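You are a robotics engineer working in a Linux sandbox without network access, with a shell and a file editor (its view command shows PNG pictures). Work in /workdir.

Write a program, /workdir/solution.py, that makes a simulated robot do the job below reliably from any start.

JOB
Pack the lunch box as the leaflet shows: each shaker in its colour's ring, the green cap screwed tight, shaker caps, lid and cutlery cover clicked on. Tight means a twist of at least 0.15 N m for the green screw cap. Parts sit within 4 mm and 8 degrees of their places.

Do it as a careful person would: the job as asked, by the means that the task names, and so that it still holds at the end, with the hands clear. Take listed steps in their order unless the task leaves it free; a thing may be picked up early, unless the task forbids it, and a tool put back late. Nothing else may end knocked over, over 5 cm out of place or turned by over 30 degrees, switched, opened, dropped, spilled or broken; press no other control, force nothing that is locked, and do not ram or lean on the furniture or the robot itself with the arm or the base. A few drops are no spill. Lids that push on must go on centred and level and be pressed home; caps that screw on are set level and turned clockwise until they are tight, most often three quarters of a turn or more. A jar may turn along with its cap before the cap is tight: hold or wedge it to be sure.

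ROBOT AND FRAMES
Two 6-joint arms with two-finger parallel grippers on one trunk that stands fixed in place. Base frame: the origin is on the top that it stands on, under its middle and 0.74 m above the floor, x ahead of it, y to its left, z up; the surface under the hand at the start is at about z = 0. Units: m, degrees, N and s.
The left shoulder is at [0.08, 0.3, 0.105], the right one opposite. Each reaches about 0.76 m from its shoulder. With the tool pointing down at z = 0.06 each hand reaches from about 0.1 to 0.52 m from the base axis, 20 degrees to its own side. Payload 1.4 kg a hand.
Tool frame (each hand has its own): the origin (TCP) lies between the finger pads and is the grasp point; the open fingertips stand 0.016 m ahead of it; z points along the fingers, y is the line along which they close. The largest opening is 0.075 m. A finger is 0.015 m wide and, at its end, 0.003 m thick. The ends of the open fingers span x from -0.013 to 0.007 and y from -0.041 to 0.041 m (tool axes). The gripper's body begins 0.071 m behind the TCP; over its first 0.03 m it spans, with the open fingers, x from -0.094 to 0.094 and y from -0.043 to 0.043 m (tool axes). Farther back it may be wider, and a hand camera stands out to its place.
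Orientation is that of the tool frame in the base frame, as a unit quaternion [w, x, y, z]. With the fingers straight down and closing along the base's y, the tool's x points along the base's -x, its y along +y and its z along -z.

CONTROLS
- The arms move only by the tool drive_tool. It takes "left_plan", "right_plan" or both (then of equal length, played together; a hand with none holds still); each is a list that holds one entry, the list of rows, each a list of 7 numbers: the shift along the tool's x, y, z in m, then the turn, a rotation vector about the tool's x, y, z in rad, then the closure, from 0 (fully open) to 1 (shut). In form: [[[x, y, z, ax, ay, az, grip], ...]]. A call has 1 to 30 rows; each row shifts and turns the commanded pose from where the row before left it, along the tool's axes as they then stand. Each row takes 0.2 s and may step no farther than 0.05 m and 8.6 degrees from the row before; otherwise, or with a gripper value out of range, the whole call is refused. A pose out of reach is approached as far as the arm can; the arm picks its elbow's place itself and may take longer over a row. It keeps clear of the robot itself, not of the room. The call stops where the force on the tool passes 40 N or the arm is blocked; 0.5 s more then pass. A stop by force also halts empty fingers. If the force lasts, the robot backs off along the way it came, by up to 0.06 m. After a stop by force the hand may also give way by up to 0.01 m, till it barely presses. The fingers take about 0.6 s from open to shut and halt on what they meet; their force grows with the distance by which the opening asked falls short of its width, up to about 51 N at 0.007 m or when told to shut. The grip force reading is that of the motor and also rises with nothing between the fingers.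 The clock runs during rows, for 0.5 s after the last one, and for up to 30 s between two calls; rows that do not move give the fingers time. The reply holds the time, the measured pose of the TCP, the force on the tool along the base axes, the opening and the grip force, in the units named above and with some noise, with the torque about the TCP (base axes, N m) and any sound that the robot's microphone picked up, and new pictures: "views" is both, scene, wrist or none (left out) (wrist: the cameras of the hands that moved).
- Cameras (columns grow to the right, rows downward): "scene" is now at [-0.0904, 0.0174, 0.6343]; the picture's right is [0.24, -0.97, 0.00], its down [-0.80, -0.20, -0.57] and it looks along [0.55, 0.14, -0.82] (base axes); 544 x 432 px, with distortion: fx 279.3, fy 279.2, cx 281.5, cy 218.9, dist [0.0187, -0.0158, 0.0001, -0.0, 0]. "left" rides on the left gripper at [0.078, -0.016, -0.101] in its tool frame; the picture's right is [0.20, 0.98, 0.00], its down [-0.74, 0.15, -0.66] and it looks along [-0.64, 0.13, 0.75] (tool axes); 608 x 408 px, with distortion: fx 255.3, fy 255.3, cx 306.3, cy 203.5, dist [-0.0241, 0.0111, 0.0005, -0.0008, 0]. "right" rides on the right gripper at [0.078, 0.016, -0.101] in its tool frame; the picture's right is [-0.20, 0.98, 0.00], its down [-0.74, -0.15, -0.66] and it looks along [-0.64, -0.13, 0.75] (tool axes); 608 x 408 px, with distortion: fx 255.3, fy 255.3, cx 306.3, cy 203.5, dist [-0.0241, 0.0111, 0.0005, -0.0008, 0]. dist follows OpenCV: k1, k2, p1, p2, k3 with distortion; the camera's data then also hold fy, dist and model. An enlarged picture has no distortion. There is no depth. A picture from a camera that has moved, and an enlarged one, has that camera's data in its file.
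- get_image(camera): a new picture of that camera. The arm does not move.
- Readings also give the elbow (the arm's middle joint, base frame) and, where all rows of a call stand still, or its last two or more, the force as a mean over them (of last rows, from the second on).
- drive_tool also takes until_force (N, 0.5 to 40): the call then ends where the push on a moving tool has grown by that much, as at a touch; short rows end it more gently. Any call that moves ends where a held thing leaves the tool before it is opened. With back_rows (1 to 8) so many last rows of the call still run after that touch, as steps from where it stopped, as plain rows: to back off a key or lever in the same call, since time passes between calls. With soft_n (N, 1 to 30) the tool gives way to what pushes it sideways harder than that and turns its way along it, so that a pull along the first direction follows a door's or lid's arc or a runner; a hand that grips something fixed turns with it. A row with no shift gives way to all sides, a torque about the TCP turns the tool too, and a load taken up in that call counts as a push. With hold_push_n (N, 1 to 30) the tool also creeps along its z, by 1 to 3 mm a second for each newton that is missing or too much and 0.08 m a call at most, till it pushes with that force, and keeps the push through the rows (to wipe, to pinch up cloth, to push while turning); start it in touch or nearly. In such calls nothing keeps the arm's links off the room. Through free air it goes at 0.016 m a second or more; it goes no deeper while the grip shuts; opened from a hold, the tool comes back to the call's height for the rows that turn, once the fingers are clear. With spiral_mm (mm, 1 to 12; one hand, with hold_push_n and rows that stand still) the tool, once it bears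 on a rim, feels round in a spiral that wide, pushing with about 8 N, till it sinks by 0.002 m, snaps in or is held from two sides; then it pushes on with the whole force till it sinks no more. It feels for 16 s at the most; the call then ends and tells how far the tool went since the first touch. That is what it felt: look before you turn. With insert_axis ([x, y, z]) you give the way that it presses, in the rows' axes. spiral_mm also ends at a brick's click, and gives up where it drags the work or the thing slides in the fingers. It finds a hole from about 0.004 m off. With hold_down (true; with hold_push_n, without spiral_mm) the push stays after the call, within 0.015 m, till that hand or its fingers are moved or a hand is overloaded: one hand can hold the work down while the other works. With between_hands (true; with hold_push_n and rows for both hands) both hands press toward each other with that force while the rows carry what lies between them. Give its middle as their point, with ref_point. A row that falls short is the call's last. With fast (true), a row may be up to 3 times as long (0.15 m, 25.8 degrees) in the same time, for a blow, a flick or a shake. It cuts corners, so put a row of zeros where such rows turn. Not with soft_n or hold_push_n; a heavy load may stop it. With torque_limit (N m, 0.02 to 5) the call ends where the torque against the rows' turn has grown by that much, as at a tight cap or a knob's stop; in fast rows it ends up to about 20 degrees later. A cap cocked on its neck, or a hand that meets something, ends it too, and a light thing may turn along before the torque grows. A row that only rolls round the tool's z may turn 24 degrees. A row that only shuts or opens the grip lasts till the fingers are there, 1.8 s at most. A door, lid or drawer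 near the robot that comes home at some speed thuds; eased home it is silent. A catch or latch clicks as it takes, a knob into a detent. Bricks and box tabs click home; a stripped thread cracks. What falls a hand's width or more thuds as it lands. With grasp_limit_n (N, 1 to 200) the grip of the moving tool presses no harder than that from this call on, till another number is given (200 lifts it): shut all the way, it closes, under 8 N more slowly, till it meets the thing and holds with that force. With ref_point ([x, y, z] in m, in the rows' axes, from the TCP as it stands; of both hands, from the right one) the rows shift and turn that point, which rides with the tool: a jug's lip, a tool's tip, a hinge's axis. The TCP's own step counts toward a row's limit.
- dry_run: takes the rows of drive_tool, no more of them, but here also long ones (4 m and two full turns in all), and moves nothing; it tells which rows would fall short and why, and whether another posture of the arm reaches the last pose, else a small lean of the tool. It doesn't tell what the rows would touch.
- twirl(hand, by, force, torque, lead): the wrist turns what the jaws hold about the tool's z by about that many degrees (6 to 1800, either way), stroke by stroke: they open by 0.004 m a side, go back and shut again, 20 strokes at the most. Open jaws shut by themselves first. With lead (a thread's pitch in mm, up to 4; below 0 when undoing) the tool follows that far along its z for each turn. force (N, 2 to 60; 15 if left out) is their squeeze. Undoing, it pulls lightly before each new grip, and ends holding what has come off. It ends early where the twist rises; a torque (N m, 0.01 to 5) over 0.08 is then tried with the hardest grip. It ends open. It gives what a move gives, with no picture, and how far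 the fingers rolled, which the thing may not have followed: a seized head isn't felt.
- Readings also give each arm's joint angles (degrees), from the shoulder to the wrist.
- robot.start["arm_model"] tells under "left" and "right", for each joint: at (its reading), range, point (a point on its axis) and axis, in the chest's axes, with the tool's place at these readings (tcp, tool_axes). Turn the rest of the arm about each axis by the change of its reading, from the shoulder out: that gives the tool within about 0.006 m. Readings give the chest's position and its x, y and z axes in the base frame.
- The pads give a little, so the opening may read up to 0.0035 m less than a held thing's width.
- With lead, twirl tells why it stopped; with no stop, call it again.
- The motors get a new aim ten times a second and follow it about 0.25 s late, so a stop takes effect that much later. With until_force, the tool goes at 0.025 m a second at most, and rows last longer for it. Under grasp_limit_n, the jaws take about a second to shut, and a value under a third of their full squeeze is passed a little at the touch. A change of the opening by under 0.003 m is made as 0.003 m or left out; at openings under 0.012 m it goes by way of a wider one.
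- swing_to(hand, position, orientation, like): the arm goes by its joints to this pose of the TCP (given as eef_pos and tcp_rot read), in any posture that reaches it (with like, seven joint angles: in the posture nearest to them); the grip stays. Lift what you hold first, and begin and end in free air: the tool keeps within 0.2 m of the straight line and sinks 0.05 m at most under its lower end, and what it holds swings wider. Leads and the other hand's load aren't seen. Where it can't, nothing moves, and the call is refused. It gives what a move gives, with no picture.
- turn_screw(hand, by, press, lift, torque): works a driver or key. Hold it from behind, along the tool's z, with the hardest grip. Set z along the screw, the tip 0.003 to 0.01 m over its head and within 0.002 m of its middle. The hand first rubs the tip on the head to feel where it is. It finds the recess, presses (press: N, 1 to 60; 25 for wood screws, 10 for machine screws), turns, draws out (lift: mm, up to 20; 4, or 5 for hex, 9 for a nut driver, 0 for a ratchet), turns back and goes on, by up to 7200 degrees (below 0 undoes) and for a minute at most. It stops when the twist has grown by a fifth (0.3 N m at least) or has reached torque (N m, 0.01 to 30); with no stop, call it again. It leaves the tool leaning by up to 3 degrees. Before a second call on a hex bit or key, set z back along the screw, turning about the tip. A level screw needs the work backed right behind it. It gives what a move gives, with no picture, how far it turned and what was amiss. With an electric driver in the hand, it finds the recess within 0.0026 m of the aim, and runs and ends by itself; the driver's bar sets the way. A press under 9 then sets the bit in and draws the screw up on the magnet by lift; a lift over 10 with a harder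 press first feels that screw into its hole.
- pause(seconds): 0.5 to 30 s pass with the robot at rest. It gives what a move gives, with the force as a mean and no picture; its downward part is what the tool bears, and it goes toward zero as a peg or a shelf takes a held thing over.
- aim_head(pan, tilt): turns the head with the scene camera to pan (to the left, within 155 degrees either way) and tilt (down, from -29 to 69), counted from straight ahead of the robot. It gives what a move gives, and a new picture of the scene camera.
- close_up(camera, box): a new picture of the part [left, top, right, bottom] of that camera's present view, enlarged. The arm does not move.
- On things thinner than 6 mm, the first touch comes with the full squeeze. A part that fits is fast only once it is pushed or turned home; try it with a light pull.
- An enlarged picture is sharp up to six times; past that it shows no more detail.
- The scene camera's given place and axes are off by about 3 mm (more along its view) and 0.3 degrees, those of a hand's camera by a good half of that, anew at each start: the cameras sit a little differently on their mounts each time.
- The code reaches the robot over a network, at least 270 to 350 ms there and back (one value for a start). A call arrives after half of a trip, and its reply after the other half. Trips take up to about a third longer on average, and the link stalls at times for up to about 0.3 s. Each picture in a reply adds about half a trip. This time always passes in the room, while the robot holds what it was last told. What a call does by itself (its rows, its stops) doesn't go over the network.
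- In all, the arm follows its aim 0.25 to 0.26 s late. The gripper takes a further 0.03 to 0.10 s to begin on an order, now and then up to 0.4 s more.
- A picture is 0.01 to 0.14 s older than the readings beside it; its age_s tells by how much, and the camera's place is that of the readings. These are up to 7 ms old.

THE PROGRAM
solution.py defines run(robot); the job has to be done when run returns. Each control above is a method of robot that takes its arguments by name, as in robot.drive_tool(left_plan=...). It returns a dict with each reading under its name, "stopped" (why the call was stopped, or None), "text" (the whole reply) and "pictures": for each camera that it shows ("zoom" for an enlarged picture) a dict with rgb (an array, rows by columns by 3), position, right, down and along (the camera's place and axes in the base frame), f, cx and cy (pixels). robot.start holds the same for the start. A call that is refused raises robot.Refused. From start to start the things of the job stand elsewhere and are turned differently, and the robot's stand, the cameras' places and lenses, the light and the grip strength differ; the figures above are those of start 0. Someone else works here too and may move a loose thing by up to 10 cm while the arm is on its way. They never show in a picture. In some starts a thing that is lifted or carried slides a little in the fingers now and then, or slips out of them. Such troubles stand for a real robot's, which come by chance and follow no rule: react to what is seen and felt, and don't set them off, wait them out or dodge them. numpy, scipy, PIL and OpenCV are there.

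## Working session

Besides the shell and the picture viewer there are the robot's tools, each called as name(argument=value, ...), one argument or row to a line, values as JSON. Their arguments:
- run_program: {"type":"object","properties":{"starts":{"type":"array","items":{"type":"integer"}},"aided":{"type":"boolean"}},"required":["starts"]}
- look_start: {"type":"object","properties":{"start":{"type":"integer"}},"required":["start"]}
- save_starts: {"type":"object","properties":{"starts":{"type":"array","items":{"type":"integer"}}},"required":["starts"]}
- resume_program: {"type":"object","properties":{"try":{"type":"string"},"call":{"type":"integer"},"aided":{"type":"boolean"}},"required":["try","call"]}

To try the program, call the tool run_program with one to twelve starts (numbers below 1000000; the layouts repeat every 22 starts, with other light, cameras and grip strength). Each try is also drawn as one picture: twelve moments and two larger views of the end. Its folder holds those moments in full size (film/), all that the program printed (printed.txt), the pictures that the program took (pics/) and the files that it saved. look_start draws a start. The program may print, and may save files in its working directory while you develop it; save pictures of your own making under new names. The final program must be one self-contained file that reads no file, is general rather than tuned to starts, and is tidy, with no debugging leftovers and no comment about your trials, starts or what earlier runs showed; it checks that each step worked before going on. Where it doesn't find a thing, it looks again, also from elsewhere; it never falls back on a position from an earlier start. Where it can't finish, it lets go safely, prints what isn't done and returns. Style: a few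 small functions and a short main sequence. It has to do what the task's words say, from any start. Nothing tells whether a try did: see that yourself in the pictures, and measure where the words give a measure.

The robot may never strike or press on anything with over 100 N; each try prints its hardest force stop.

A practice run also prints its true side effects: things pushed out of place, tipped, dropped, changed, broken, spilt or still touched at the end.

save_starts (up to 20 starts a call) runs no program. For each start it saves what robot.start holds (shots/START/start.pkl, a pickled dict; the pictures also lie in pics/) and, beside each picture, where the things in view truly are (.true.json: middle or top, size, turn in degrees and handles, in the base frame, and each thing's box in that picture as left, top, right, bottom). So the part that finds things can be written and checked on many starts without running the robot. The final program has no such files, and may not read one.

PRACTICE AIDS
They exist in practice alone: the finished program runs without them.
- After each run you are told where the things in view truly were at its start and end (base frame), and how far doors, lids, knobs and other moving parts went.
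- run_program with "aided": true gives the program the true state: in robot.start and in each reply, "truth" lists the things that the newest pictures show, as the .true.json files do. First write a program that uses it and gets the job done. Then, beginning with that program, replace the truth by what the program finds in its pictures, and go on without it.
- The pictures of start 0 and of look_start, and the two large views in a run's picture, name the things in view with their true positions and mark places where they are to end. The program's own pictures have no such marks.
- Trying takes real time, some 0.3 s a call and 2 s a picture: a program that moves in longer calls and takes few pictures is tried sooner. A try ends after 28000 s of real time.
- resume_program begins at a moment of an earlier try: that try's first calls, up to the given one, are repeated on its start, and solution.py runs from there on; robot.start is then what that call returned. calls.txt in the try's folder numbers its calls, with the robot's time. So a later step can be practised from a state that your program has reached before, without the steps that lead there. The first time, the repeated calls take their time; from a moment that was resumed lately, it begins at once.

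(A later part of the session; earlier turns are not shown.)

```bash
cd /workdir; cat src/d_fit.py src/e_kin.py src/f_search.py
```

```text
# ---------------------------------------------------------------- pictures and outline fitting

TINT_AXES = np.float32([[1 / 3, 1 / 3, 1 / 3], [1, -1, 0], [0, -1, 1]])


def tints(rgb):
    """Log brightness, log red over green and log blue over green: light and exposure only add to these."""
    return np.log(np.float32(rgb) + 6) @ TINT_AXES.T


class View:
    """A picture without distortion, with its camera's pose and what of the robot may hide things in it."""

    def __init__(self, picture):
        self.focal = np.array([picture['f'], picture.get('fy', picture['f'])])
        self.centre = np.array([picture['cx'], picture['cy']])
        self.lens = np.array([[self.focal[0], 0, self.centre[0]], [0, self.focal[1], self.centre[1]], [0, 0, 1]])
        self.rgb = picture['rgb']
        if picture.get('dist') is not None:
            self.rgb = cv2.undistort(self.rgb, self.lens, np.array(picture['dist'], float))
        self.size = np.array(self.rgb.shape[1::-1])
        self.smooth = cv2.GaussianBlur(np.float32(self.rgb), (0, 0), 0.7)
        axes = Rotation.from_matrix(np.c_[picture['right'], picture['down'], picture['along']])
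        self.pose = pose(1000 * np.array(picture['position']), axes.as_rotvec(degrees=True))
        self.screens, self._likeness = [], {}

    @cached_property
    def tint(self):
        """The picture's tints less that of the table, which is found as the one that explains most wood and paper."""
        whole = tints(self.smooth)
        ground = self.at_height(np.mgrid[:self.size[1]:8, :self.size[0]:8].transpose(1, 2, 0)[..., ::-1], 0)
        near = norm(ground - (250, 150, 0), axis=2) < 800
        tint = whole[::8, ::8][near | (near.mean() < 0.1)]
        guesses = np.mgrid[0.02:0.33:0.02, -0.5:-0.19:0.02].reshape(2, -1).T
        bare, paper = (cdist(guesses + offset, tint[:, 1:]) < 0.05 for offset in ((0, 0), (-0.1, 0.19)))
        best = ((bare.sum(1) + 0.8 * paper.sum(1) + 20) * np.exp(-50 * ((guesses - (0.18, -0.33)) ** 2).sum(1))).argmax()
        wood = np.r_[np.median(tint[:, 0]) + 0.3, guesses[best]]
        near = tint[(norm(tint[:, 1:] - wood[1:], axis=1) < 0.06) & (tint[:, 0] > wood[0] - 1)]
        return whole - np.float32(np.median(near, 0) if len(near) > 100 else wood)

    def likeness(self, colour):
        """A picture of how well each pixel matches a colour, from 0 to 100."""
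        if colour not in self._likeness:
            tint, spread = np.float32(COLOURS[colour])
            off = cv2.transform(np.square((self.tint - tint) / spread), np.ones((1, 3)))
            self._likeness[colour] = np.int16(100 / (1 + (off / 6) ** 3))
        return self._likeness[colour]

    def shows(self, colour, points):
        """How well the picture matches a colour at rows of points, from 0 to 1; -1 outside the picture."""
        local = cv2.transform(np.float32(points), self.lens @ inv(self.pose)[:3])
        depth = np.maximum(local[..., 2], 1e-3)
        found = cv2.remap(self.likeness(colour), local[..., 0] / depth, local[..., 1] / depth, cv2.INTER_NEAREST, borderValue=-100)
        return found / np.float32(100)

    @property
    def eye(self):
        return self.pose[:3, 3]

    def pixels(self, points):
        local = carried(inv(self.pose), points)
        return local[..., :2] / np.maximum(local[..., 2:], 1e-3) * self.focal + self.centre

    def rays(self, pixels):
        flat = (np.asarray(pixels, float) - self.centre) / self.focal
        rays = np.concatenate([flat, np.ones_like(flat[..., :1])], -1) @ self.pose[:3, :3].T
        return rays / norm(rays, axis=-1, keepdims=True)

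    def at_height(self, pixels, z):
        rays = self.rays(pixels)
        return self.eye + rays * (z - self.eye[2]) / np.minimum(rays[..., 2:], -1e-3)

    def inside(self, pixels, margin=4):
        return ((pixels > margin) & (pixels < self.size - 1 - margin)).all(-1)

    def crop(self, points):
        """The box in the picture to enlarge for these points."""
        pixels = np.clip(self.pixels(points), 0, self.size)
        half = self.size * np.clip((np.ptp(pixels, axis=0) + 24) / self.size, 1 / 6, 1).max() / 2
        middle = np.clip((pixels.min(0) + pixels.max(0)) / 2, half, self.size - half)
        return [int(edge) for edge in np.r_[middle - half, middle + half]]

    def sample(self, pixels):
        pixels = np.float32(pixels)
        return cv2.remap(self.smooth, pixels[..., 0], pixels[..., 1], cv2.INTER_LINEAR, borderMode=cv2.BORDER_REPLICATE)


class Outline:
    """The points on a body's edges that a view should show, and the change of colour expected across each."""

    def __init__(self, view, solids, at, others=(), most=500):
        self.view = view
        points, along = self._edge_points(solids, at, most)
        pixels = view.pixels(carried(at, points))
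        across = (view.pixels(carried(at, points + 0.1 * along)) - pixels)[:, ::-1] * (1, -1)
        across /= norm(across, axis=1, keepdims=True) + 1e-9
        depth = norm(carried(at, points) - view.eye, axis=1)
        gap = np.maximum(1.5, 0.4 * view.focal[0] / depth)[:, None]
        rays = view.rays(np.r_[pixels - gap * across, pixels, pixels + gap * across])
        traced = cast([(solids, at), *others, *view.screens], view.eye, rays)
        reach, colour, normal = (np.array(np.split(part, 3)) for part in traced)
        reach = np.minimum(reach, 1e4)
        seam = (colour[0] == colour[2]) & ((normal[0] * normal[2]).sum(1) > 0.95) & (abs(reach[0] - reach[2]) < 4)
        keep = (reach[1] > depth - 1.5) & ~seam & (colour != 'robot').all(0)
        self.points, self.across, self.origin = points[keep], across[keep], pixels[keep]
        self.change = np.array([np.subtract(COLOURS[b][0], COLOURS[a][0]) for a, b in colour[::2, keep].T]).reshape(-1, 3)
        self.change[:, 0] = np.sign(self.change[:, 0]) * np.maximum(abs(self.change[:, 0]) - 0.7, 0) / 2
        self.coloured = norm(self.change, axis=1) > 0.1

    def _edge_points(self, solids, at, most):
        view, eye = self.view, carried(inv(at), self.view.eye)
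        start, end, first, second = np.concatenate([solid.edges for solid in solids]).transpose(1, 0, 2)
        horizon = ((start - eye) * first).sum(1) * ((start - eye) * second).sum(1) < 0
        keep = horizon | ((first * second).sum(1) < 0.8)
        start, way = start[keep], (end - start)[keep]
        length = np.r_[0, norm(way, axis=1).cumsum()]
        mark = np.linspace(0, length[-1], 8 * most + 2)[1:-1]
        edge = np.searchsorted(length, mark) - 1
        along = way[edge] / norm(way[edge], axis=1, keepdims=True)
        points = start[edge] + along * (mark - length[edge])[:, None]
        shown = np.flatnonzero(view.inside(view.pixels(carried(at, points))))
        apart = 2.5 * norm(eye) / view.focal[0] / (mark[1] - mark[0])
        shown = shown[::int(max(len(shown) / most, apart, 0.5) + 0.5)]
        return points[shown], along[shown]

    def search(self, span):
        """Looks across each edge point. Gives the offsets (pixels) and strengths of the likely edges there."""
        pitch = max(1.0, span / 16)
        steps = np.arange(-np.ceil(span / pitch) - 4, np.ceil(span / pitch) + 5) * pitch
        line = self.origin[:, None] + steps[:, None] * self.across[:, None]
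        side = self.across[:, None, ::-1] * (1.2, -1.2)
        colours = (self.view.sample(line) + self.view.sample(line + side) + self.view.sample(line - side)) / 3
        profile = tints(colours)
        slope, contrast = (norm(values[:, 4:-2] - values[:, 2:-4], axis=2) for values in (colours, profile))
        before, peak, after = slope[:, :-2], slope[:, 1:-1], slope[:, 2:]
        offset = steps[4:-4] + pitch * np.clip((after - before) / (2 * (2 * peak - before - after) + 1e-6), -0.5, 0.5)
        strength = ((peak >= before) & (peak > after)) * (1 - 1 / (1 + (contrast[:, 1:-1] / 0.07) ** 2))
        step = (profile[:, 6:-2] + profile[:, 7:-1] - profile[:, 2:-6] - profile[:, 1:-7]) / 2
        match = np.einsum('psc,pc->ps', step, self.change) / ((self.change ** 2).sum(1, keepdims=True) + 1e-6)
        return offset, strength * np.where(self.coloured[:, None], np.clip(2.5 * match - 0.2, 0.03, 1), 0.5)

    def misses(self, at):
        """How far each point lies across its edge from where the search began, and how that goes with the pose."""
        tried = [at] + [at @ pose(d[:3], d[3:]) for d in 0.01 * np.eye(6)]
        across = ((self.view.pixels([carried(t, self.points) for t in tried]) - self.origin) * self.across).sum(2)
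        return across[0], (across[1:] - across[0]).T / 0.01


class Fit:
    """Fits a body's pose to its edges in some views.

    `loose` says how far the body may have shifted and turned from the guess, about the pose `pivot` if one is
    given, and `span` how far to look for edges. `score` is the share of colour edges that the pictures bear out,
    `doubt` what is left uncertain."""

    def __init__(self, views, solids, guess, loose, span, others=(), pivot=None, most=500):
        self.guess, self.pose = guess, guess
        self.score, self.count, self.doubt = 0.0, 0, np.maximum(loose, 1e-3)
        lever = np.eye(4) if pivot is None else inv(pivot) @ guess
        seen = np.array([twist(lever @ pose(d[:3], d[3:]) @ inv(lever)) for d in 0.01 * np.eye(6)]) / 0.01 / self.doubt
        self.prior = seen @ seen.T
        for wide in (span, span / 2.5, span / 8):
            self.outlines = [Outline(view, solids, self.pose, others, most) for view in views]
            self.outlines = [outline for outline in self.outlines if len(outline.points) > 5]
            if not self.outlines:
                return
            scales = [self._scale(outline) for outline in self.outlines]
            found = [outline.search(max(wide * s, 4)) for outline, s in zip(self.outlines, scales)]
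            for window in wide * np.array([0.6, 0.4, 0.28, 0.2]):
                self._step(found, scales, window, wide == span)
        self._rate(found, scales)

    def _scale(self, outline):
        """Pixels to the millimetre."""
        return outline.view.focal[0] / np.median(norm(carried(self.pose, outline.points) - outline.view.eye, axis=1))

    def _step(self, found, scales, within, coarse):
        weight = self.prior
        pull = -weight @ twist(inv(self.guess) @ self.pose)
        for outline, (offset, strength), scale in zip(self.outlines, found, scales):
            now, slope = outline.misses(self.pose)
            miss, window = offset - now[:, None], max(within * scale, 0.9)
            belief = strength * np.exp(-0.5 * (miss / window) ** 2)
            belief *= np.where(outline.coloured, 1, 0.3 if coarse else 1)[:, None] / (belief.sum(1, keepdims=True) + 0.15)
            trust = min(30 / len(now), 1) / max(min(window, 2.5), 0.25 * scale) ** 2
            weight = weight + trust * slope.T @ (slope * belief.sum(1, keepdims=True))
            pull = pull + trust * slope.T @ (belief * miss).sum(1)
        step = np.linalg.solve(weight, pull)
        self.pose, self.doubt = self.pose @ pose(step[:3], step[3:]), np.sqrt(np.diag(inv(weight)))

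    def _rate(self, found, scales):
        borne, coloured = [], []
        for outline, (offset, strength), scale in zip(self.outlines, found, scales):
            close = abs(offset - outline.misses(self.pose)[0][:, None]) < max(1.3, 0.7 * scale)
            borne.append(np.minimum((strength * close).max(1) / 0.4, 1))
            coloured.append(outline.coloured)
        borne, coloured = np.concatenate(borne), np.concatenate(coloured)
        self.count = len(borne)
        self.score = np.average(borne, weights=np.where(coloured, 1, 0.15))
# ---------------------------------------------------------------- kinematics

SIDE = {'left': 1, 'right': -1}
LOWEST = np.array([-148, -88, 20, -88, 2, -118])
HIGHEST = np.array([173, 118, 175, 88, 178, 118])
DOWN, HEAD = turn(y=180), (-160, 0, 640, 1)
UPPER_ARM, FOREARM, WRIST_DROP, TOOL = 264.0, (245.0, 60.0), 74.0, (44.0, 0.0, 166.3)


def foot(hand):
    """Where an arm's first axis stands, at the height of the shoulder."""
    return np.array([60.0, 300.0 * SIDE[hand], 105.0])


def links(hand, joints):
    """The poses of shoulder, elbow, wrist, hand and tool."""
    side = SIDE[hand]
    shoulder = pose(foot(hand), (0, 0, -side * joints[0])) @ pose((20, 0, 0), (0, joints[1], 0))
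    elbow = shoulder @ pose((0, 0, UPPER_ARM), (0, joints[2] - 90, 0))
    wrist = elbow @ pose((FOREARM[0], 0, FOREARM[1]), (0, joints[3] - 90, 0))
    palm = wrist @ pose((0, 0, -WRIST_DROP), (side * (joints[4] - 90), 0, 0)) @ turn(z=side * joints[5]) @ DOWN
    return shoulder, elbow, wrist, palm, palm @ pose(TOOL)


def tool_at(hand, joints):
    return links(hand, joints)[-1]


def joints_for(hand, tool):
    """The joint angles for a tool pose; beyond the arm's length the elbow comes out below its range."""
    side = SIDE[hand]
    palm = carried(tool, np.negative(TOOL)) - foot(hand)
    yaw = heading(palm)
    axes = turn(z=-yaw) @ tool @ DOWN
    pitch, sway, roll = heading(axes[2::-2, 2]), -np.degrees(np.arcsin(axes[1, 2])), heading(axes[1, 1::-1])
    out = norm(palm[:2]) - 20 + WRIST_DROP * np.sin(np.radians(pitch))
    up = palm[2] + WRIST_DROP * np.cos(np.radians(pitch))
    upper, fore, span = UPPER_ARM, norm(FOREARM), np.hypot(out, up)
    shoulder = np.degrees(np.arctan2(out, up) - np.arccos(np.clip((upper ** 2 + span ** 2 - fore ** 2) / (2 * upper * span), -1, 1)))
    elbow = np.degrees(np.arccos(np.clip((span ** 2 - upper ** 2 - fore ** 2) / (2 * upper * fore), -1, 1))) + heading(FOREARM)
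    elbow -= max(span - upper - fore, 0)
    return np.array([-side * yaw, shoulder, elbow, pitch + 180 - shoulder - elbow, 90 + side * sway, side * roll])


def burden(joints):
    """The torque of the arm's own weight at each joint, in N m."""
    upper, fore, pitch = np.radians(np.cumsum(joints[1:4]) - (0, 90, 180))
    wrist = -1.6 * np.sin(pitch)
    elbow = wrist + 4.9 * np.cos(fore) + 1.45 * np.sin(fore)
    return np.array([0, elbow + 8.1 * np.sin(upper), elbow, wrist, 0.63 * np.cos(np.radians(joints[4])) * np.cos(pitch), 0])


# What the robot's own guard keeps the left arm from: rods, each with its two ends and how much thinner it is than a foot.
RODS = np.array([*(rod for y in (-300, 300) for rod in ((60, y, 0, 60, y, 119, 0), (60, y - 68, 38, 60, y + 68, 38, 14))),
                 (19, 0, 40, -163, 0, 480, 33), (4, 0, 30, 4, 0, 31, 10), (60, -300, 105, 48, -254, 360, 10)])


def crowding(joints, opening):
    """How much room either arm has in a posture, before the guard keeps it from the stand or from the other arm."""
    _, _, wrist, _, tool = links('left', joints)
    balls = [(x, side * y, z) for x, y, z in ((-4, opening / 2, 5), (1, opening / 2 + 18, -60), (-69, 45, -65)) for side in (-1, 1)]
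    ways = np.r_[carried(tool, [*balls, (90, -21, -103)]), carried(wrist, [(22, 10, -26)])][:, None] - RODS[:, :3]
    rods = RODS[:, 3:6] - RODS[:, :3]
    ways -= rods * np.clip((ways * rods).sum(2) / (rods * rods).sum(1), 0, 1)[..., None]
    return ((norm(ways, axis=2) + RODS[:, 6]).min(1) - (79, 79, 80, 80, 93, 93, 79, 133)).min()


def finger(side):
    """A finger's cross-sections from tip to root, its inner face at y = 0."""
    return [block(7 - back, thick, z, z, (7 + back) / 2, side * thick / 2)[::2]
            for z, back, thick in ((16, -5, 2.5), (-16, -37, 7.5), (-54, -75, 24), (-72, -96, 24))]


FINGERS = {side: [Solid('robot', np.vstack(finger(side)[:2])), Solid('robot', np.vstack(finger(side)[1:]))] for side in (-1, 1)}
FINGERTIPS = [Solid('black', [(x, side * (37.7 + y), z) for z, back, thick in ((15.5, -3, 2), (13, -6.6, 3), (-16, -30, 7.5))
                              for x in (6.3, back) for y in (0, thick)]) for side in (-1, 1)]
PAD = np.array([(x, 0, z) for z in np.arange(15.5, -12, -1) for x in np.arange(6, max(z - 19, -13), -1)])
PALM = [Solid('robot', block(106, 92, -95, -70, -43)), Solid('robot', drum(30, -200, -95, -44))]
LIMBS = [[Solid('robot', block(80, 80, -40, 304))], [Solid('robot', block(325, 76, -38, 98, 122))],
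         [Solid('robot', block(130, 80, -105, 35, 30))]]
STAND = [*(Solid('robot', points) for y in (-300, 300) for points in (drum(42, 0, 140, 60, y), block(72, 202, 0, 6, 60, y))),
         Solid('robot', drum(55, 0, 20)), Solid('robot', np.r_[drum(28, 0, 1), drum(28, 480, 481, -125)])]


def hand_bodies(tool, opening):
    return [(PALM, tool)] + [(FINGERS[side], tool @ shift(y=side * opening / 2)) for side in (-1, 1)]


def hand_points(hand, opening):
    """Points all over a hand, and how far to keep things from each."""
    points = []
    for z in (16, 11, 5, -1, -8, -16, -28, -40, -54):
        back, thick = z - 21, np.interp(z, (-54, -16, 16), (24, 7.5, 2.5))
        for x in np.linspace(7, back, 2 + int((7 - back) / (6.5 if z > -20 else 14))):
            points += [(x, side * (opening / 2 + thick), z, max(-z / 12, 0)) for side in (-1, 1)]
    points += [(x, y * max(40, opening / 2 + 20), -72, 12) for x in (-90, -44, 3) for y in (-1, 0, 1)]
    points = np.array([*points, (89, -16 * SIDE[hand], -116, 26), (40, -8 * SIDE[hand], -122, 14), (-44, 0, -130, 38),
                       (-44, 0, -185, 45), (-44, 0, -240, 50)])
    return points[:, :3], points[:, 3]
# ---------------------------------------------------------------- finding things

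def within_reach(points):
    return (np.hypot(points[:, 0] - 60, abs(points[:, 1]) - 300) < 780) & (points[:, 0] > -130)


def vacant(bodies, points):
    """Which points lie outside the hulls of all these bodies."""
    return np.all([(carried(inv(at), points) @ solid.planes[0][:, :3].T + solid.planes[0][:, 3]).max(-1) > 4
                   for solids, at in [*bodies, (STAND, np.eye(4))] for solid in solids], 0)


def rim_match(view, kind, places, z, gap, stride=1):
    """For places (x, y, heading): how well the picture has the kind's colours inside its outline and not outside."""
    angle = np.radians(places[:, 2])
    spin, middle = np.complex64(np.exp(1j * angle))[:, None], np.complex64(places[:, :2] @ (1, 1j))[:, None]
    steps = []
    for colour, points, normals, spans in kind.rims:
        points, normals = (np.complex64(part[::stride] @ (1, 1j)) * spin for part in (points, normals))
        points += middle
        far_side = ((points - complex(*view.eye[:2])) * normals.conj()).real > 0
        heights = np.where(far_side, *np.float32(z + spans[::stride, ::-1].T))
        probes = (points + way * normals for way in (-gap, gap))
        inner, outer = (view.shows(colour, cv2.merge([probe.real, probe.imag, heights])) for probe in probes)
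        steps.append(np.where(np.minimum(inner, outer) < 0, 0.2, inner * (1 - 0.9 * outer)))
    return np.hstack(steps).mean(1)


def candidates(view, kind, z, around, radius, count, taken):
    """The best few places of a kind in one picture, each as its match and its pose."""
    stride = max(1, int(0.6 * kind.step * view.focal[0] / norm(view.eye - np.r_[around[:2], 0])))
    coloured = cv2.dilate(view.likeness(kind.rims[0][0])[::stride, ::stride], np.ones((5, 5))) > 50
    spots = view.at_height(np.argwhere(coloured)[:, ::-1] * stride, z + kind.rims[0][3].mean())
    spots[:, :2] = (spots[:, :2] / kind.step).round() * kind.step
    near = (norm(spots[:, :2] - around[:2], axis=1) < radius + kind.radius) & within_reach(spots)
    spots = np.unique(spots[near].round(2), axis=0)
    if len(spots):
        ways = spots - view.eye
        spots = spots[cast(view.screens, view.eye, ways / norm(ways, axis=1, keepdims=True))[0] > norm(ways, axis=1)]
    if not len(spots):
        return []
    middle = kind.rims[0][1].mean(0)
    headings = np.arange(0, max(kind.period, 1), np.degrees(1.4 * kind.step / norm(kind.rims[0][1] - middle, axis=1).max()))
    offsets = np.array([np.r_[-turn(z=angle)[:2, :2] @ middle, angle] for angle in headings])
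    places = (spots[:, None] * (1, 1, 0) + offsets).reshape(-1, 3)
    for stride, kept in ((4, 1500), (1, 300)):
        batches = np.array_split(places, len(places) // 20000 + 1)
        match = np.concatenate([rim_match(view, kind, batch, z, kind.step, stride) for batch in batches])
        if stride == 1:
            match *= vacant(taken, places * (1, 1, 0) + (0, 0, z + 6))
        best = np.argsort(-match)[:kept]
        places, match = places[best], match[best]
    found = []
    for value, (x, y, angle) in zip(match, places):
        if value > 0.25 and len(found) < count and all(norm(at[:2, 3] - (x, y)) > 5 * kind.step for _, at in found):
            found.append((value, pose((x, y, z), (0, 0, angle))))
    return found


def search(views, kind, z, around, radius, taken=()):
    """The likely poses of a kind of thing at a height, near a point and outside some bodies, by falling merit."""
    rough = [(value, at, view) for view in views for value, at in candidates(view, kind, z, around, radius, 4, taken)]
    fitted = []
    for _, at, view in sorted(rough, key=lambda item: -item[0])[:10]:
        for guess in (at, at @ turn(z=180)) if kind is BOX else (at,):
            loose = (2 * kind.step, 2 * kind.step, 0, 0, 0, 6 if kind.period else 0)
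            fit = Fit([view], kind.solids, guess, loose, 2 * kind.step, most=250)
            place = np.r_[fit.pose[:2, 3], heading(fit.pose[:, 0])]
            match = rim_match(view, kind, place[None], z, 1 + 0.4 * kind.step)[0]
            if norm(place[:2] - around[:2]) < radius and vacant(taken, fit.pose[:3, 3] + (0, 0, 6)):
                fitted.append((np.sqrt(match * fit.score), fit.pose))
    return sorted(fitted, key=lambda item: -item[0])
```

```bash
cd /workdir; cat src/g_arm.py src/h_scene.py src/i_route.py
```

```text
# ---------------------------------------------------------------- arms

LAG = np.array([0.45, 0.55, 0.7, 0.8, 0.8, 0.68])
STIFFNESS = np.radians([80, 80, 80, 10, 10, 10])
ROW_UNITS = np.repeat([0.001, np.pi / 180], 3)
WIDEST, SINK = 75.0, (0, 0, -10)
# An arm's errors: shift of its foot, offsets of its joints, give of its big and small joints, pose of its tool.
USUAL_ERRORS = np.r_[np.zeros(9), 0.07, 0.5, np.zeros(6)]
ERROR_SPREAD = np.r_[8, 8, 8, 1, 1, 1, 2.5, 2.5, 2.5, 0.04, 0.2, 1.2, 1.2, 1.2, 0.2, 0.2, 0.2]


class Trouble(Exception):
    """A step did not work."""


def joint_errors(errors, joints):
    return errors[3:9] + np.repeat(errors[9:11], 3) * burden(joints)


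def true_tool(hand, errors, joints):
    return pose(errors[:3]) @ tool_at(hand, joints + joint_errors(errors, joints)) @ pose(errors[11:14], errors[14:])


class Arm:
    """One arm. `joints` are as read, `goal` is where they were last sent, and `pose` is where the tool truly is."""

    def __init__(self, robot, hand):
        self.robot, self.hand = robot, hand
        self.errors, self.lag = USUAL_ERRORS.copy(), {way: LAG.copy() for way in (-1, 1)}
        self.aim, self.sent, self.sense, self.sag = None, None, np.zeros(6), np.zeros(6)
        self.closure, self.squeeze, self.push, self.snapped, self.refused = 0.0, 200, 0, False, []
        self.read(robot.start)
        self.goal = self.joints
        self.frame = View(robot.start['pictures'][hand])
        self.mount = self.stated_mount = inv(tool_at(hand, self.joints)) @ self.frame.pose

    def read(self, reply):
        rotation = Rotation.from_quat(np.roll(reply[self.hand + '_tcp_rot'], -1)).as_rotvec(degrees=True)
        self.joints = joints_for(self.hand, pose(1000 * np.array(reply[self.hand + '_eef_pos']), rotation))
        self.opening, self.torque = 1000 * reply[self.hand + '_opening'], reply[self.hand + '_moment'][2]
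        self.grasping = reply[self.hand + '_grasp_force'] > 1
        self.snapped |= 'snap' in reply.get('text', '')

    @property
    def pose(self):
        return self.tool(self.joints)

    @property
    def gape(self):
        """How wide the fingers are open, or are about to be."""
        return max(self.opening, (1 - self.closure) * WIDEST)

    def tool(self, joints):
        return true_tool(self.hand, self.errors, joints)

    def camera(self, joints, errors):
        return true_tool(self.hand, errors, joints) @ self.mount

    def solve(self, tool):
        """The joint readings at which the tool truly has this pose."""
        joints = joints_for(self.hand, pose(-self.errors[:3]) @ tool @ pose(-self.errors[11:14], -self.errors[14:]))
        return joints - joint_errors(self.errors, joints - self.errors[3:9])

    def bodies(self):
        limbs = links(self.hand, self.joints + joint_errors(self.errors, self.joints))
        return hand_bodies(self.pose, self.opening) + [(solids, pose(self.errors[:3]) @ at) for solids, at in zip(LIMBS, limbs)]

    def regain(self):
        """Makes the commanded pose known again, as it isn't at first or after a stop."""
        self.sense, self.sag, self.push = np.zeros(6), np.zeros(6), 0
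        for rise in (0, 8, 20):
            aim = np.clip(joints_for(self.hand, shift(z=rise) @ tool_at(self.hand, self.joints)), LOWEST, HIGHEST)
            tool = tool_at(self.hand, aim)
            tool[:3, 3] = tool[:3, 3].round(1)
            orientation = np.roll(Rotation.from_matrix(tool[:3, :3]).as_quat(), 1)
            try:
                self.read(self.robot.swing_to(hand=self.hand, position=list(tool[:3, 3] / 1000), orientation=list(orientation)))
            except self.robot.Refused:
                continue
            self.aim, self.goal, self.sent = aim, aim, tool
            return
        self.aim, self.goal, self.sent = self.joints, self.joints, tool_at(self.hand, self.joints)

    def _rows(self, aim):
        """The fewest rows that take the command to these joint angles. The robot takes rows to four decimals."""
        aim = np.clip(aim, LOWEST - 1.5, HIGHEST + 1.5)
        for count in range(int(abs(aim - self.aim).max() / 12) + 1, 200):
            sent, rows = self.sent, []
            for joints in np.linspace(self.aim, aim, count + 1)[1:]:
                rows.append((twist(inv(sent) @ tool_at(self.hand, joints)) * ROW_UNITS).round(4))
                sent = sent @ pose(*np.split(rows[-1] / ROW_UNITS, 2))
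            if (norm(np.reshape(rows / ROW_UNITS, (-1, 2, 3)), axis=2) < (45, 8.4)).all():
                break
        self.aim, self.sent = aim, sent
        return [[*row, self.closure] for row in rows]

    def command(self, aims):
        """Sends the command through these joint angles, and lets the arm come to rest."""
        rows = [row for aim in [*aims, aims[-1], aims[-1]] for row in self._rows(aim)]
        for first in range(0, len(rows), 30):
            reply = self.robot.drive_tool(**{self.hand + '_plan': [rows[first:first + 30]]}, grasp_limit_n=self.squeeze)
            self.read(reply)
            if 'out of reach' in reply['text']:
                self.refused.append(self.joints)
            if reply['stopped'] or 'out of reach' in reply['text']:
                self.regain()
                raise Trouble(f'the {self.hand} arm was stopped: {reply["stopped"] or "out of reach"}')

    def lead(self, joints, force):
        """How far the command has to lead the soft joints for the tool to push straight down."""
        heights = np.array([tool_at(self.hand, joints + step)[2, 3] for step in np.r_[np.zeros((1, 6)), 0.01 * np.eye(6)]])
        return -force * np.degrees(heights[1:] - heights[0]) / 10 / STIFFNESS

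    def give(self, joints, force):
        """How far the command lies from the tool during such a push. From about 140 mm on the robot calls it blocked."""
        return norm((tool_at(self.hand, joints + self.lead(joints, force)) - tool_at(self.hand, joints))[:3, 3])

    def follow(self, path):
        """Takes the joints along a path. The command leads each joint by what its friction holds it back."""
        if self.aim is None:
            self.regain()
        aims = []
        for joints in path:
            moved = joints - self.goal
            self.sense, self.goal = np.where(abs(moved) > 0.03, np.sign(moved), self.sense), joints
            lag = np.where(self.sense > 0, self.lag[1], self.lag[-1]) + (0, 0.055 * abs(burden(joints)[1]), 0, 0, 0, 0)
            aims.append(joints + self.sense * lag + self.sag + (self.push and self.lead(joints, self.push)))
        self.command(aims)

    def land(self, tool, within, path, onward):
        """Brings the tool to a pose, each joint the way that it will go on, and again while it is off. Learns friction."""
        joints, self.sag = self.solve(tool), np.zeros(6)
        sense = np.where(self.solve(shift(*onward) @ tool) - joints < -0.1, -1, 1)
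        for _ in range(6):
            self.follow([*path, *(joints - sense * back for back in (1.5, 1.5, 0.9, 0.5, 0.2, 0))])
            slight = np.clip(joints - self.joints, -0.3, 0.3)
            for way, lag in self.lag.items():
                self.lag[way] = np.clip(lag + 0.3 * (sense == way) * way * slight, LAG - 0.35, LAG + 0.35)
            if norm((self.pose - tool)[:3, 3] * (1, 1, 0.3)) < within:
                break
            path, self.sag = (), self.sag + 0.7 * np.clip(joints - self.joints - slight, -1.5, 1.5)

    def line(self, start, end, step):
        """The joint angles along a straight line between two poses of the tool."""
        way = twist(inv(start) @ end)
        shares = np.linspace(0, 1, int(max(norm(way[:3]), 1.5 * norm(way[3:])) / step) + 2)[1:]
        return [self.solve(start @ pose(share * way[:3], share * way[3:])) for share in shares]

    def slide(self, tool, step=8):
        self.follow(self.line(self.tool(self.goal), tool, step))

    def settle(self, tool):
        """Lowers the tool onto a pose, making up for the height that it is off by."""
        self.slide(shift(z=5) @ tool)
        for most in (7, 2, 2):
            short = min(self.pose[2, 3] - tool[2, 3] - 0.4, most)
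            if short > 0.4:
                self.slide(shift(z=-short) @ self.tool(self.goal), 1.5)

    def press(self, force):
        self.push = force
        self.follow([self.goal])

    def relax(self):
        """Takes all load off what the tool touches."""
        self.sense, self.sag, self.push, self.goal = np.zeros(6), np.zeros(6), 0, self.joints
        self.follow([self.goal])

    def grip(self, opening, force=200):
        self.closure, self.squeeze = float(np.clip(1 - opening / WIDEST, 0, 1)), force
        self.command([self.aim])

    def look(self, points=None):
        """A picture from the hand's camera: all of it, or enlarged to show some points."""
        if points is None:
            view = View(self.robot.get_image(camera=self.hand)['pictures'][self.hand])
        else:
            self.frame.pose = self.camera(self.joints, self.errors)
            view = View(self.robot.close_up(camera=self.hand, box=self.frame.crop(points))['pictures']['zoom'])
        self.joints = view.joints = joints_for(self.hand, view.pose @ inv(self.stated_mount))
        view.opening = self.opening
        return self.place(view)

    def place(self, view):
        """Gives a view of this arm its true pose, and the hand as a screen."""
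        view.pose = self.camera(view.joints, self.errors)
        view.screens = hand_bodies(self.tool(view.joints), view.opening)
        return view
# ---------------------------------------------------------------- the scene

class Part:
    """A thing in the room. It rides on its carrier, a part or an arm, if it has one.

    `doubt` is how far off its place may be; one that is `adrift` has been lost and may lie on anything."""

    def __init__(self, name, kind):
        self.name, self.kind, self.carrier, self.offset = name, kind, None, shift(z=kind.foot)
        self.found, self.adrift, self.doubt = False, False, 7.0
        self.period, self.hold, self.origin, self.lookout, self.failures = kind.period, None, None, None, []

    @property
    def root(self):
        return self.carrier.root if isinstance(self.carrier, Part) else self

    @property
    def known(self):
        return self.root.found

    @property
    def pose(self):
        return self.offset if self.carrier is None else self.carrier.pose @ self.offset

    @property
    def body(self):
        return self.kind.solids, self.pose

    @property
    def hem(self):
        return carried(self.pose, self.kind.hem)

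    def put(self, at, carrier=None):
        self.found, self.carrier, self.offset = True, carrier, at if carrier is None else inv(carrier.pose) @ at

    def lose(self, z=None):
        self.put(level(self.pose, z))
        self.found, self.adrift, self.doubt = False, True, 7.0

    def like(self, at):
        """Of the poses that look the same as this one, the one nearest to the part's present heading."""
        off = heading(at[:, 0]) - heading(self.pose[:, 0])
        return at @ turn(z=(wrapped(off, self.period) if self.period else 0) - off)


class Scene:
    """The robot and what it knows of the things round it."""

    def __init__(self, robot):
        self.robot = robot
        self.arms = [Arm(robot, hand) for hand in SIDE]
        self.parts = {name: Part(name, kind) for name, kind in THINGS.items()}
        self.done, self.borders = set(), None

    def __getitem__(self, name):
        return self.parts[name]

    def bodies(self, *but):
        return [part.body for part in self.parts.values() if part.known and part not in but]

    def loose(self):
        """The things of the job that lie by themselves."""
        return [part for part in self.parts.values() if part.kind.holds and part.carrier is None]

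    def stake_out(self):
        """Takes the stretch of table that the things of the job lie on as the one to work in."""
        self.borders = ConvexHull(np.concatenate([part.hem[:, :2] for part in self.loose() if part.known])).equations

    def beyond(self, points):
        return (points[..., :2] @ self.borders[:, :2].T + self.borders[:, 2]).max(-1)


def ground(scene, part, at):
    """The height of what a part would lie on at this place."""
    flat = [other.body for other in scene.parts.values() if other.known and other.kind in (TRAY, DISH, BOX, LID, COVER)]
    return max(100 - cast(flat, np.r_[at[:2, 3], 100], np.array([[0, 0, -1.0]]))[0][0], 0) if part.kind.radius < 55 else at[2, 3]


def pick_out(scene, part, views, around=(250, 0), radius=1000):
    """Where some pictures show a part lying, apart from look-alikes that are known; None if they don't."""
    colour = part.kind.solids[0].colour
    taken = [other.body for other in scene.parts.values() if other is not part and other.known
             and (other.kind.solids[0].colour == colour or other.kind is LEAFLET)]
    for merit, at in search(views, part.kind, part.pose[2, 3], np.array(around), radius, taken)[:1]:
        if merit > part.kind.merit:
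            sight = views[0].eye - at[:3, 3]
            return part.like(shift(*sight * (ground(scene, part, at) - at[2, 3]) / sight[2]) @ at)


def head_view(scene, pan, crops):
    """Enlarged pictures from the head at this pan. `crops` gives their boxes for the whole picture."""
    whole = View(scene.robot.aim_head(pan=pan, tilt=58)['pictures']['scene'])
    views = [View(scene.robot.close_up(camera='scene', box=box)['pictures']['zoom']) for box in crops(whole)]
    for view in views:
        view.screens = [body for arm in scene.arms for body in arm.bodies()]
    return views


def halves(view):
    boxes = (np.tile(view.centre, 2) + view.focal[0] * np.array([-0.35, y - 0.28, 0.35, y + 0.28]) for y in (-0.24, 0.24))
    return [[int(edge) for edge in box] for box in boxes]


def survey(scene, parts):
    """Looks the table over from the head for these parts."""
    views = [view for pan in (70, 42, 14, -14, -42, -70) for view in head_view(scene, pan, halves)]
    arms, leaflet = views[0].screens, scene['leaflet']
    for part in parts:
        for view in views:
            view.screens = arms + [leaflet.body] * leaflet.known
        if part.name == 'rack':
            for _, at in search(views, RACKED, 0, np.zeros(2), 1200)[:1]:
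                part.put(at)
                scene['long divider'].put(at @ shift(0, 22, 6))
                scene['short divider'].put(at @ shift(0, -22, 6))
        elif part.name == 'rest':
            if scene['fork'].known:
                part.put(level(scene['fork'].pose, 0) @ shift(y=26.5))
        else:
            for zone in [(part.pose[:2, 3], 150)] * part.adrift + [()]:
                if not part.known and (at := pick_out(scene, part, views, *zone)) is not None:
                    part.put(at)
# ---------------------------------------------------------------- ways for the arms

TUCKED = np.array([-75, -15, 75, 75, 90, 0.0])
PARKED = np.array([-145, 50, 30, 80, 90, 0.0])


def held_by(scene, arm):
    return next((part for part in scene.parts.values() if part.carrier is arm), None)


def other_arm(scene, arm):
    return scene.arms[1 - scene.arms.index(arm)]


def slack(joints):
    """How far joint angles are from the ends of their ranges."""
    return np.minimum(joints - LOWEST, HIGHEST - joints).min(-1)


def leeway(arm, joints, opening):
    """How much room a posture has before the robot's guard, as reckoned and as met with."""
    return min([crowding(joints, opening)] + [2 * abs(joints - refused).max() - 16 for refused in arm.refused])


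def ease(arm, tool, opening=WIDEST):
    """How far a pose of the tool is from all limits of the arm, in about degrees."""
    joints = arm.solve(tool)
    spare = slack(joints)
    return spare if spare < 0 else min(spare, leeway(arm, joints, opening) / 2 + 1.5)


def room(scene, tools, points, margins, *but):
    """For each of some poses: how far points that ride with it keep from everything but the parts named."""
    tools = np.array(tools)
    placed = points @ tools[:, :3, :3].transpose(0, 2, 1) + tools[:, None, :3, 3]
    return clearance(placed, margins, scene.bodies(*but) + [(STAND, np.eye(4))])


def outfit(scene, arm):
    """Points all over a hand and its load, and how far to keep things from each."""
    points, margins = hand_points(arm.hand, arm.gape)
    held = held_by(scene, arm)
    load = carried(held.offset, held.kind.hem) if held else np.zeros((0, 3))
    return np.r_[points, load], np.r_[margins, np.zeros(len(load))]


def pinch(scene, arm, path):
    """By how much the hand and its load lack room along a path of joint angles: in all, and at the worst."""
    postures = np.concatenate([np.linspace(start, end, int(abs(end - start).max() / 3) + 2) for start, end in zip(path, path[1:])])
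    tools = np.array([arm.tool(joints) for joints in postures])
    gaps = np.minimum(room(scene, tools, *outfit(scene, arm), held_by(scene, arm)), [leeway(arm, joints, arm.gape) + 15 for joints in postures])
    gone = np.r_[0, norm(np.diff(tools[:, :3, 3], axis=0), axis=1).cumsum()]
    needed = np.minimum(np.minimum(gaps[0] + 0.1 * gone, gaps[-1] + 0.1 * (gone[-1] - gone)), 18) - 2
    lack = np.maximum(needed - gaps, 0)
    return lack @ lack, lack.max()


def posture_for(arm, tool):
    return np.clip(arm.solve(tool), LOWEST + 2, HIGHEST - 2)


def raised(arm, joints, height, radius):
    """A posture like this one, with the tool at least so high and at most so far out."""
    tool = arm.tool(joints)
    out = tool[:2, 3] - foot(arm.hand)[:2]
    return posture_for(arm, shift(*out * min(radius / norm(out) - 1, 0), max(height - tool[2, 3], 0)) @ tool)


def route(scene, arm, joints):
    """A clear path to a posture, without its end: up, over and down, and bent at random for as long as that helps."""
    ends, tried, chance = (arm.goal, joints), [], np.random.default_rng(0)
    hang, far = outfit(scene, arm)[0][:, 2].max(), apart(*map(arm.tool, ends)) > 100
    for height, radius in product((0, 60, 85, 115, 160, 210)[int(far):], (np.inf, 330)):
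        first, last = ([raised(arm, end, height + hang, out) for out in (np.inf, radius)] for end in ends)
        vias = [*first, (first[1] + last[1]) / 2, *last[::-1]]
        tried.append((pinch(scene, arm, [ends[0], *vias, ends[1]]), vias))
        if tried[-1][0][0] == 0:
            return vias
    lack, vias = min(tried, key=lambda item: item[0])
    for which in chance.integers(len(vias), size=300):
        if lack[1] > 2:
            tool = arm.tool(vias[which])
            tool = pose(tool[:3, 3] + chance.normal(0, 18, 3), (0, 0, chance.normal(0, 15))) @ shift(*-tool[:3, 3]) @ tool
            bent = [*vias[:which], posture_for(arm, tool), *vias[which + 1:]]
            lack, vias = min((lack, vias), (pinch(scene, arm, [ends[0], *bent, ends[1]]), bent), key=lambda item: item[0])
    if lack[1] > 12:
        raise Trouble(f'there is no clear way for the {arm.hand} arm')
    return vias


def stow(scene, arm, posture=TUCKED):
    """Takes an arm out of the way."""
    if abs(arm.goal - posture).max() > 5:
        near, far = (np.r_[max(joints[0], -130), TUCKED[1:]] for joints in (arm.goal, posture))
        arm.follow([*route(scene, arm, near), near, far, posture])


def travel(scene, arm, tool, within=np.inf, onward=SINK):
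    """Takes an arm's tool to a pose in free air, from which it is to go on in some direction."""
    stow(scene, other_arm(scene, arm))
    if arm.goal[0] < PARKED[0] + 5:
        stow(scene, arm)
    joints = arm.solve(tool)
    if slack(joints) < -1:
        raise Trouble(f'the {arm.hand} arm cannot reach that far')
    arm.land(tool, within, route(scene, arm, joints) if abs(joints - arm.goal).max() > 3 else (), onward)
```

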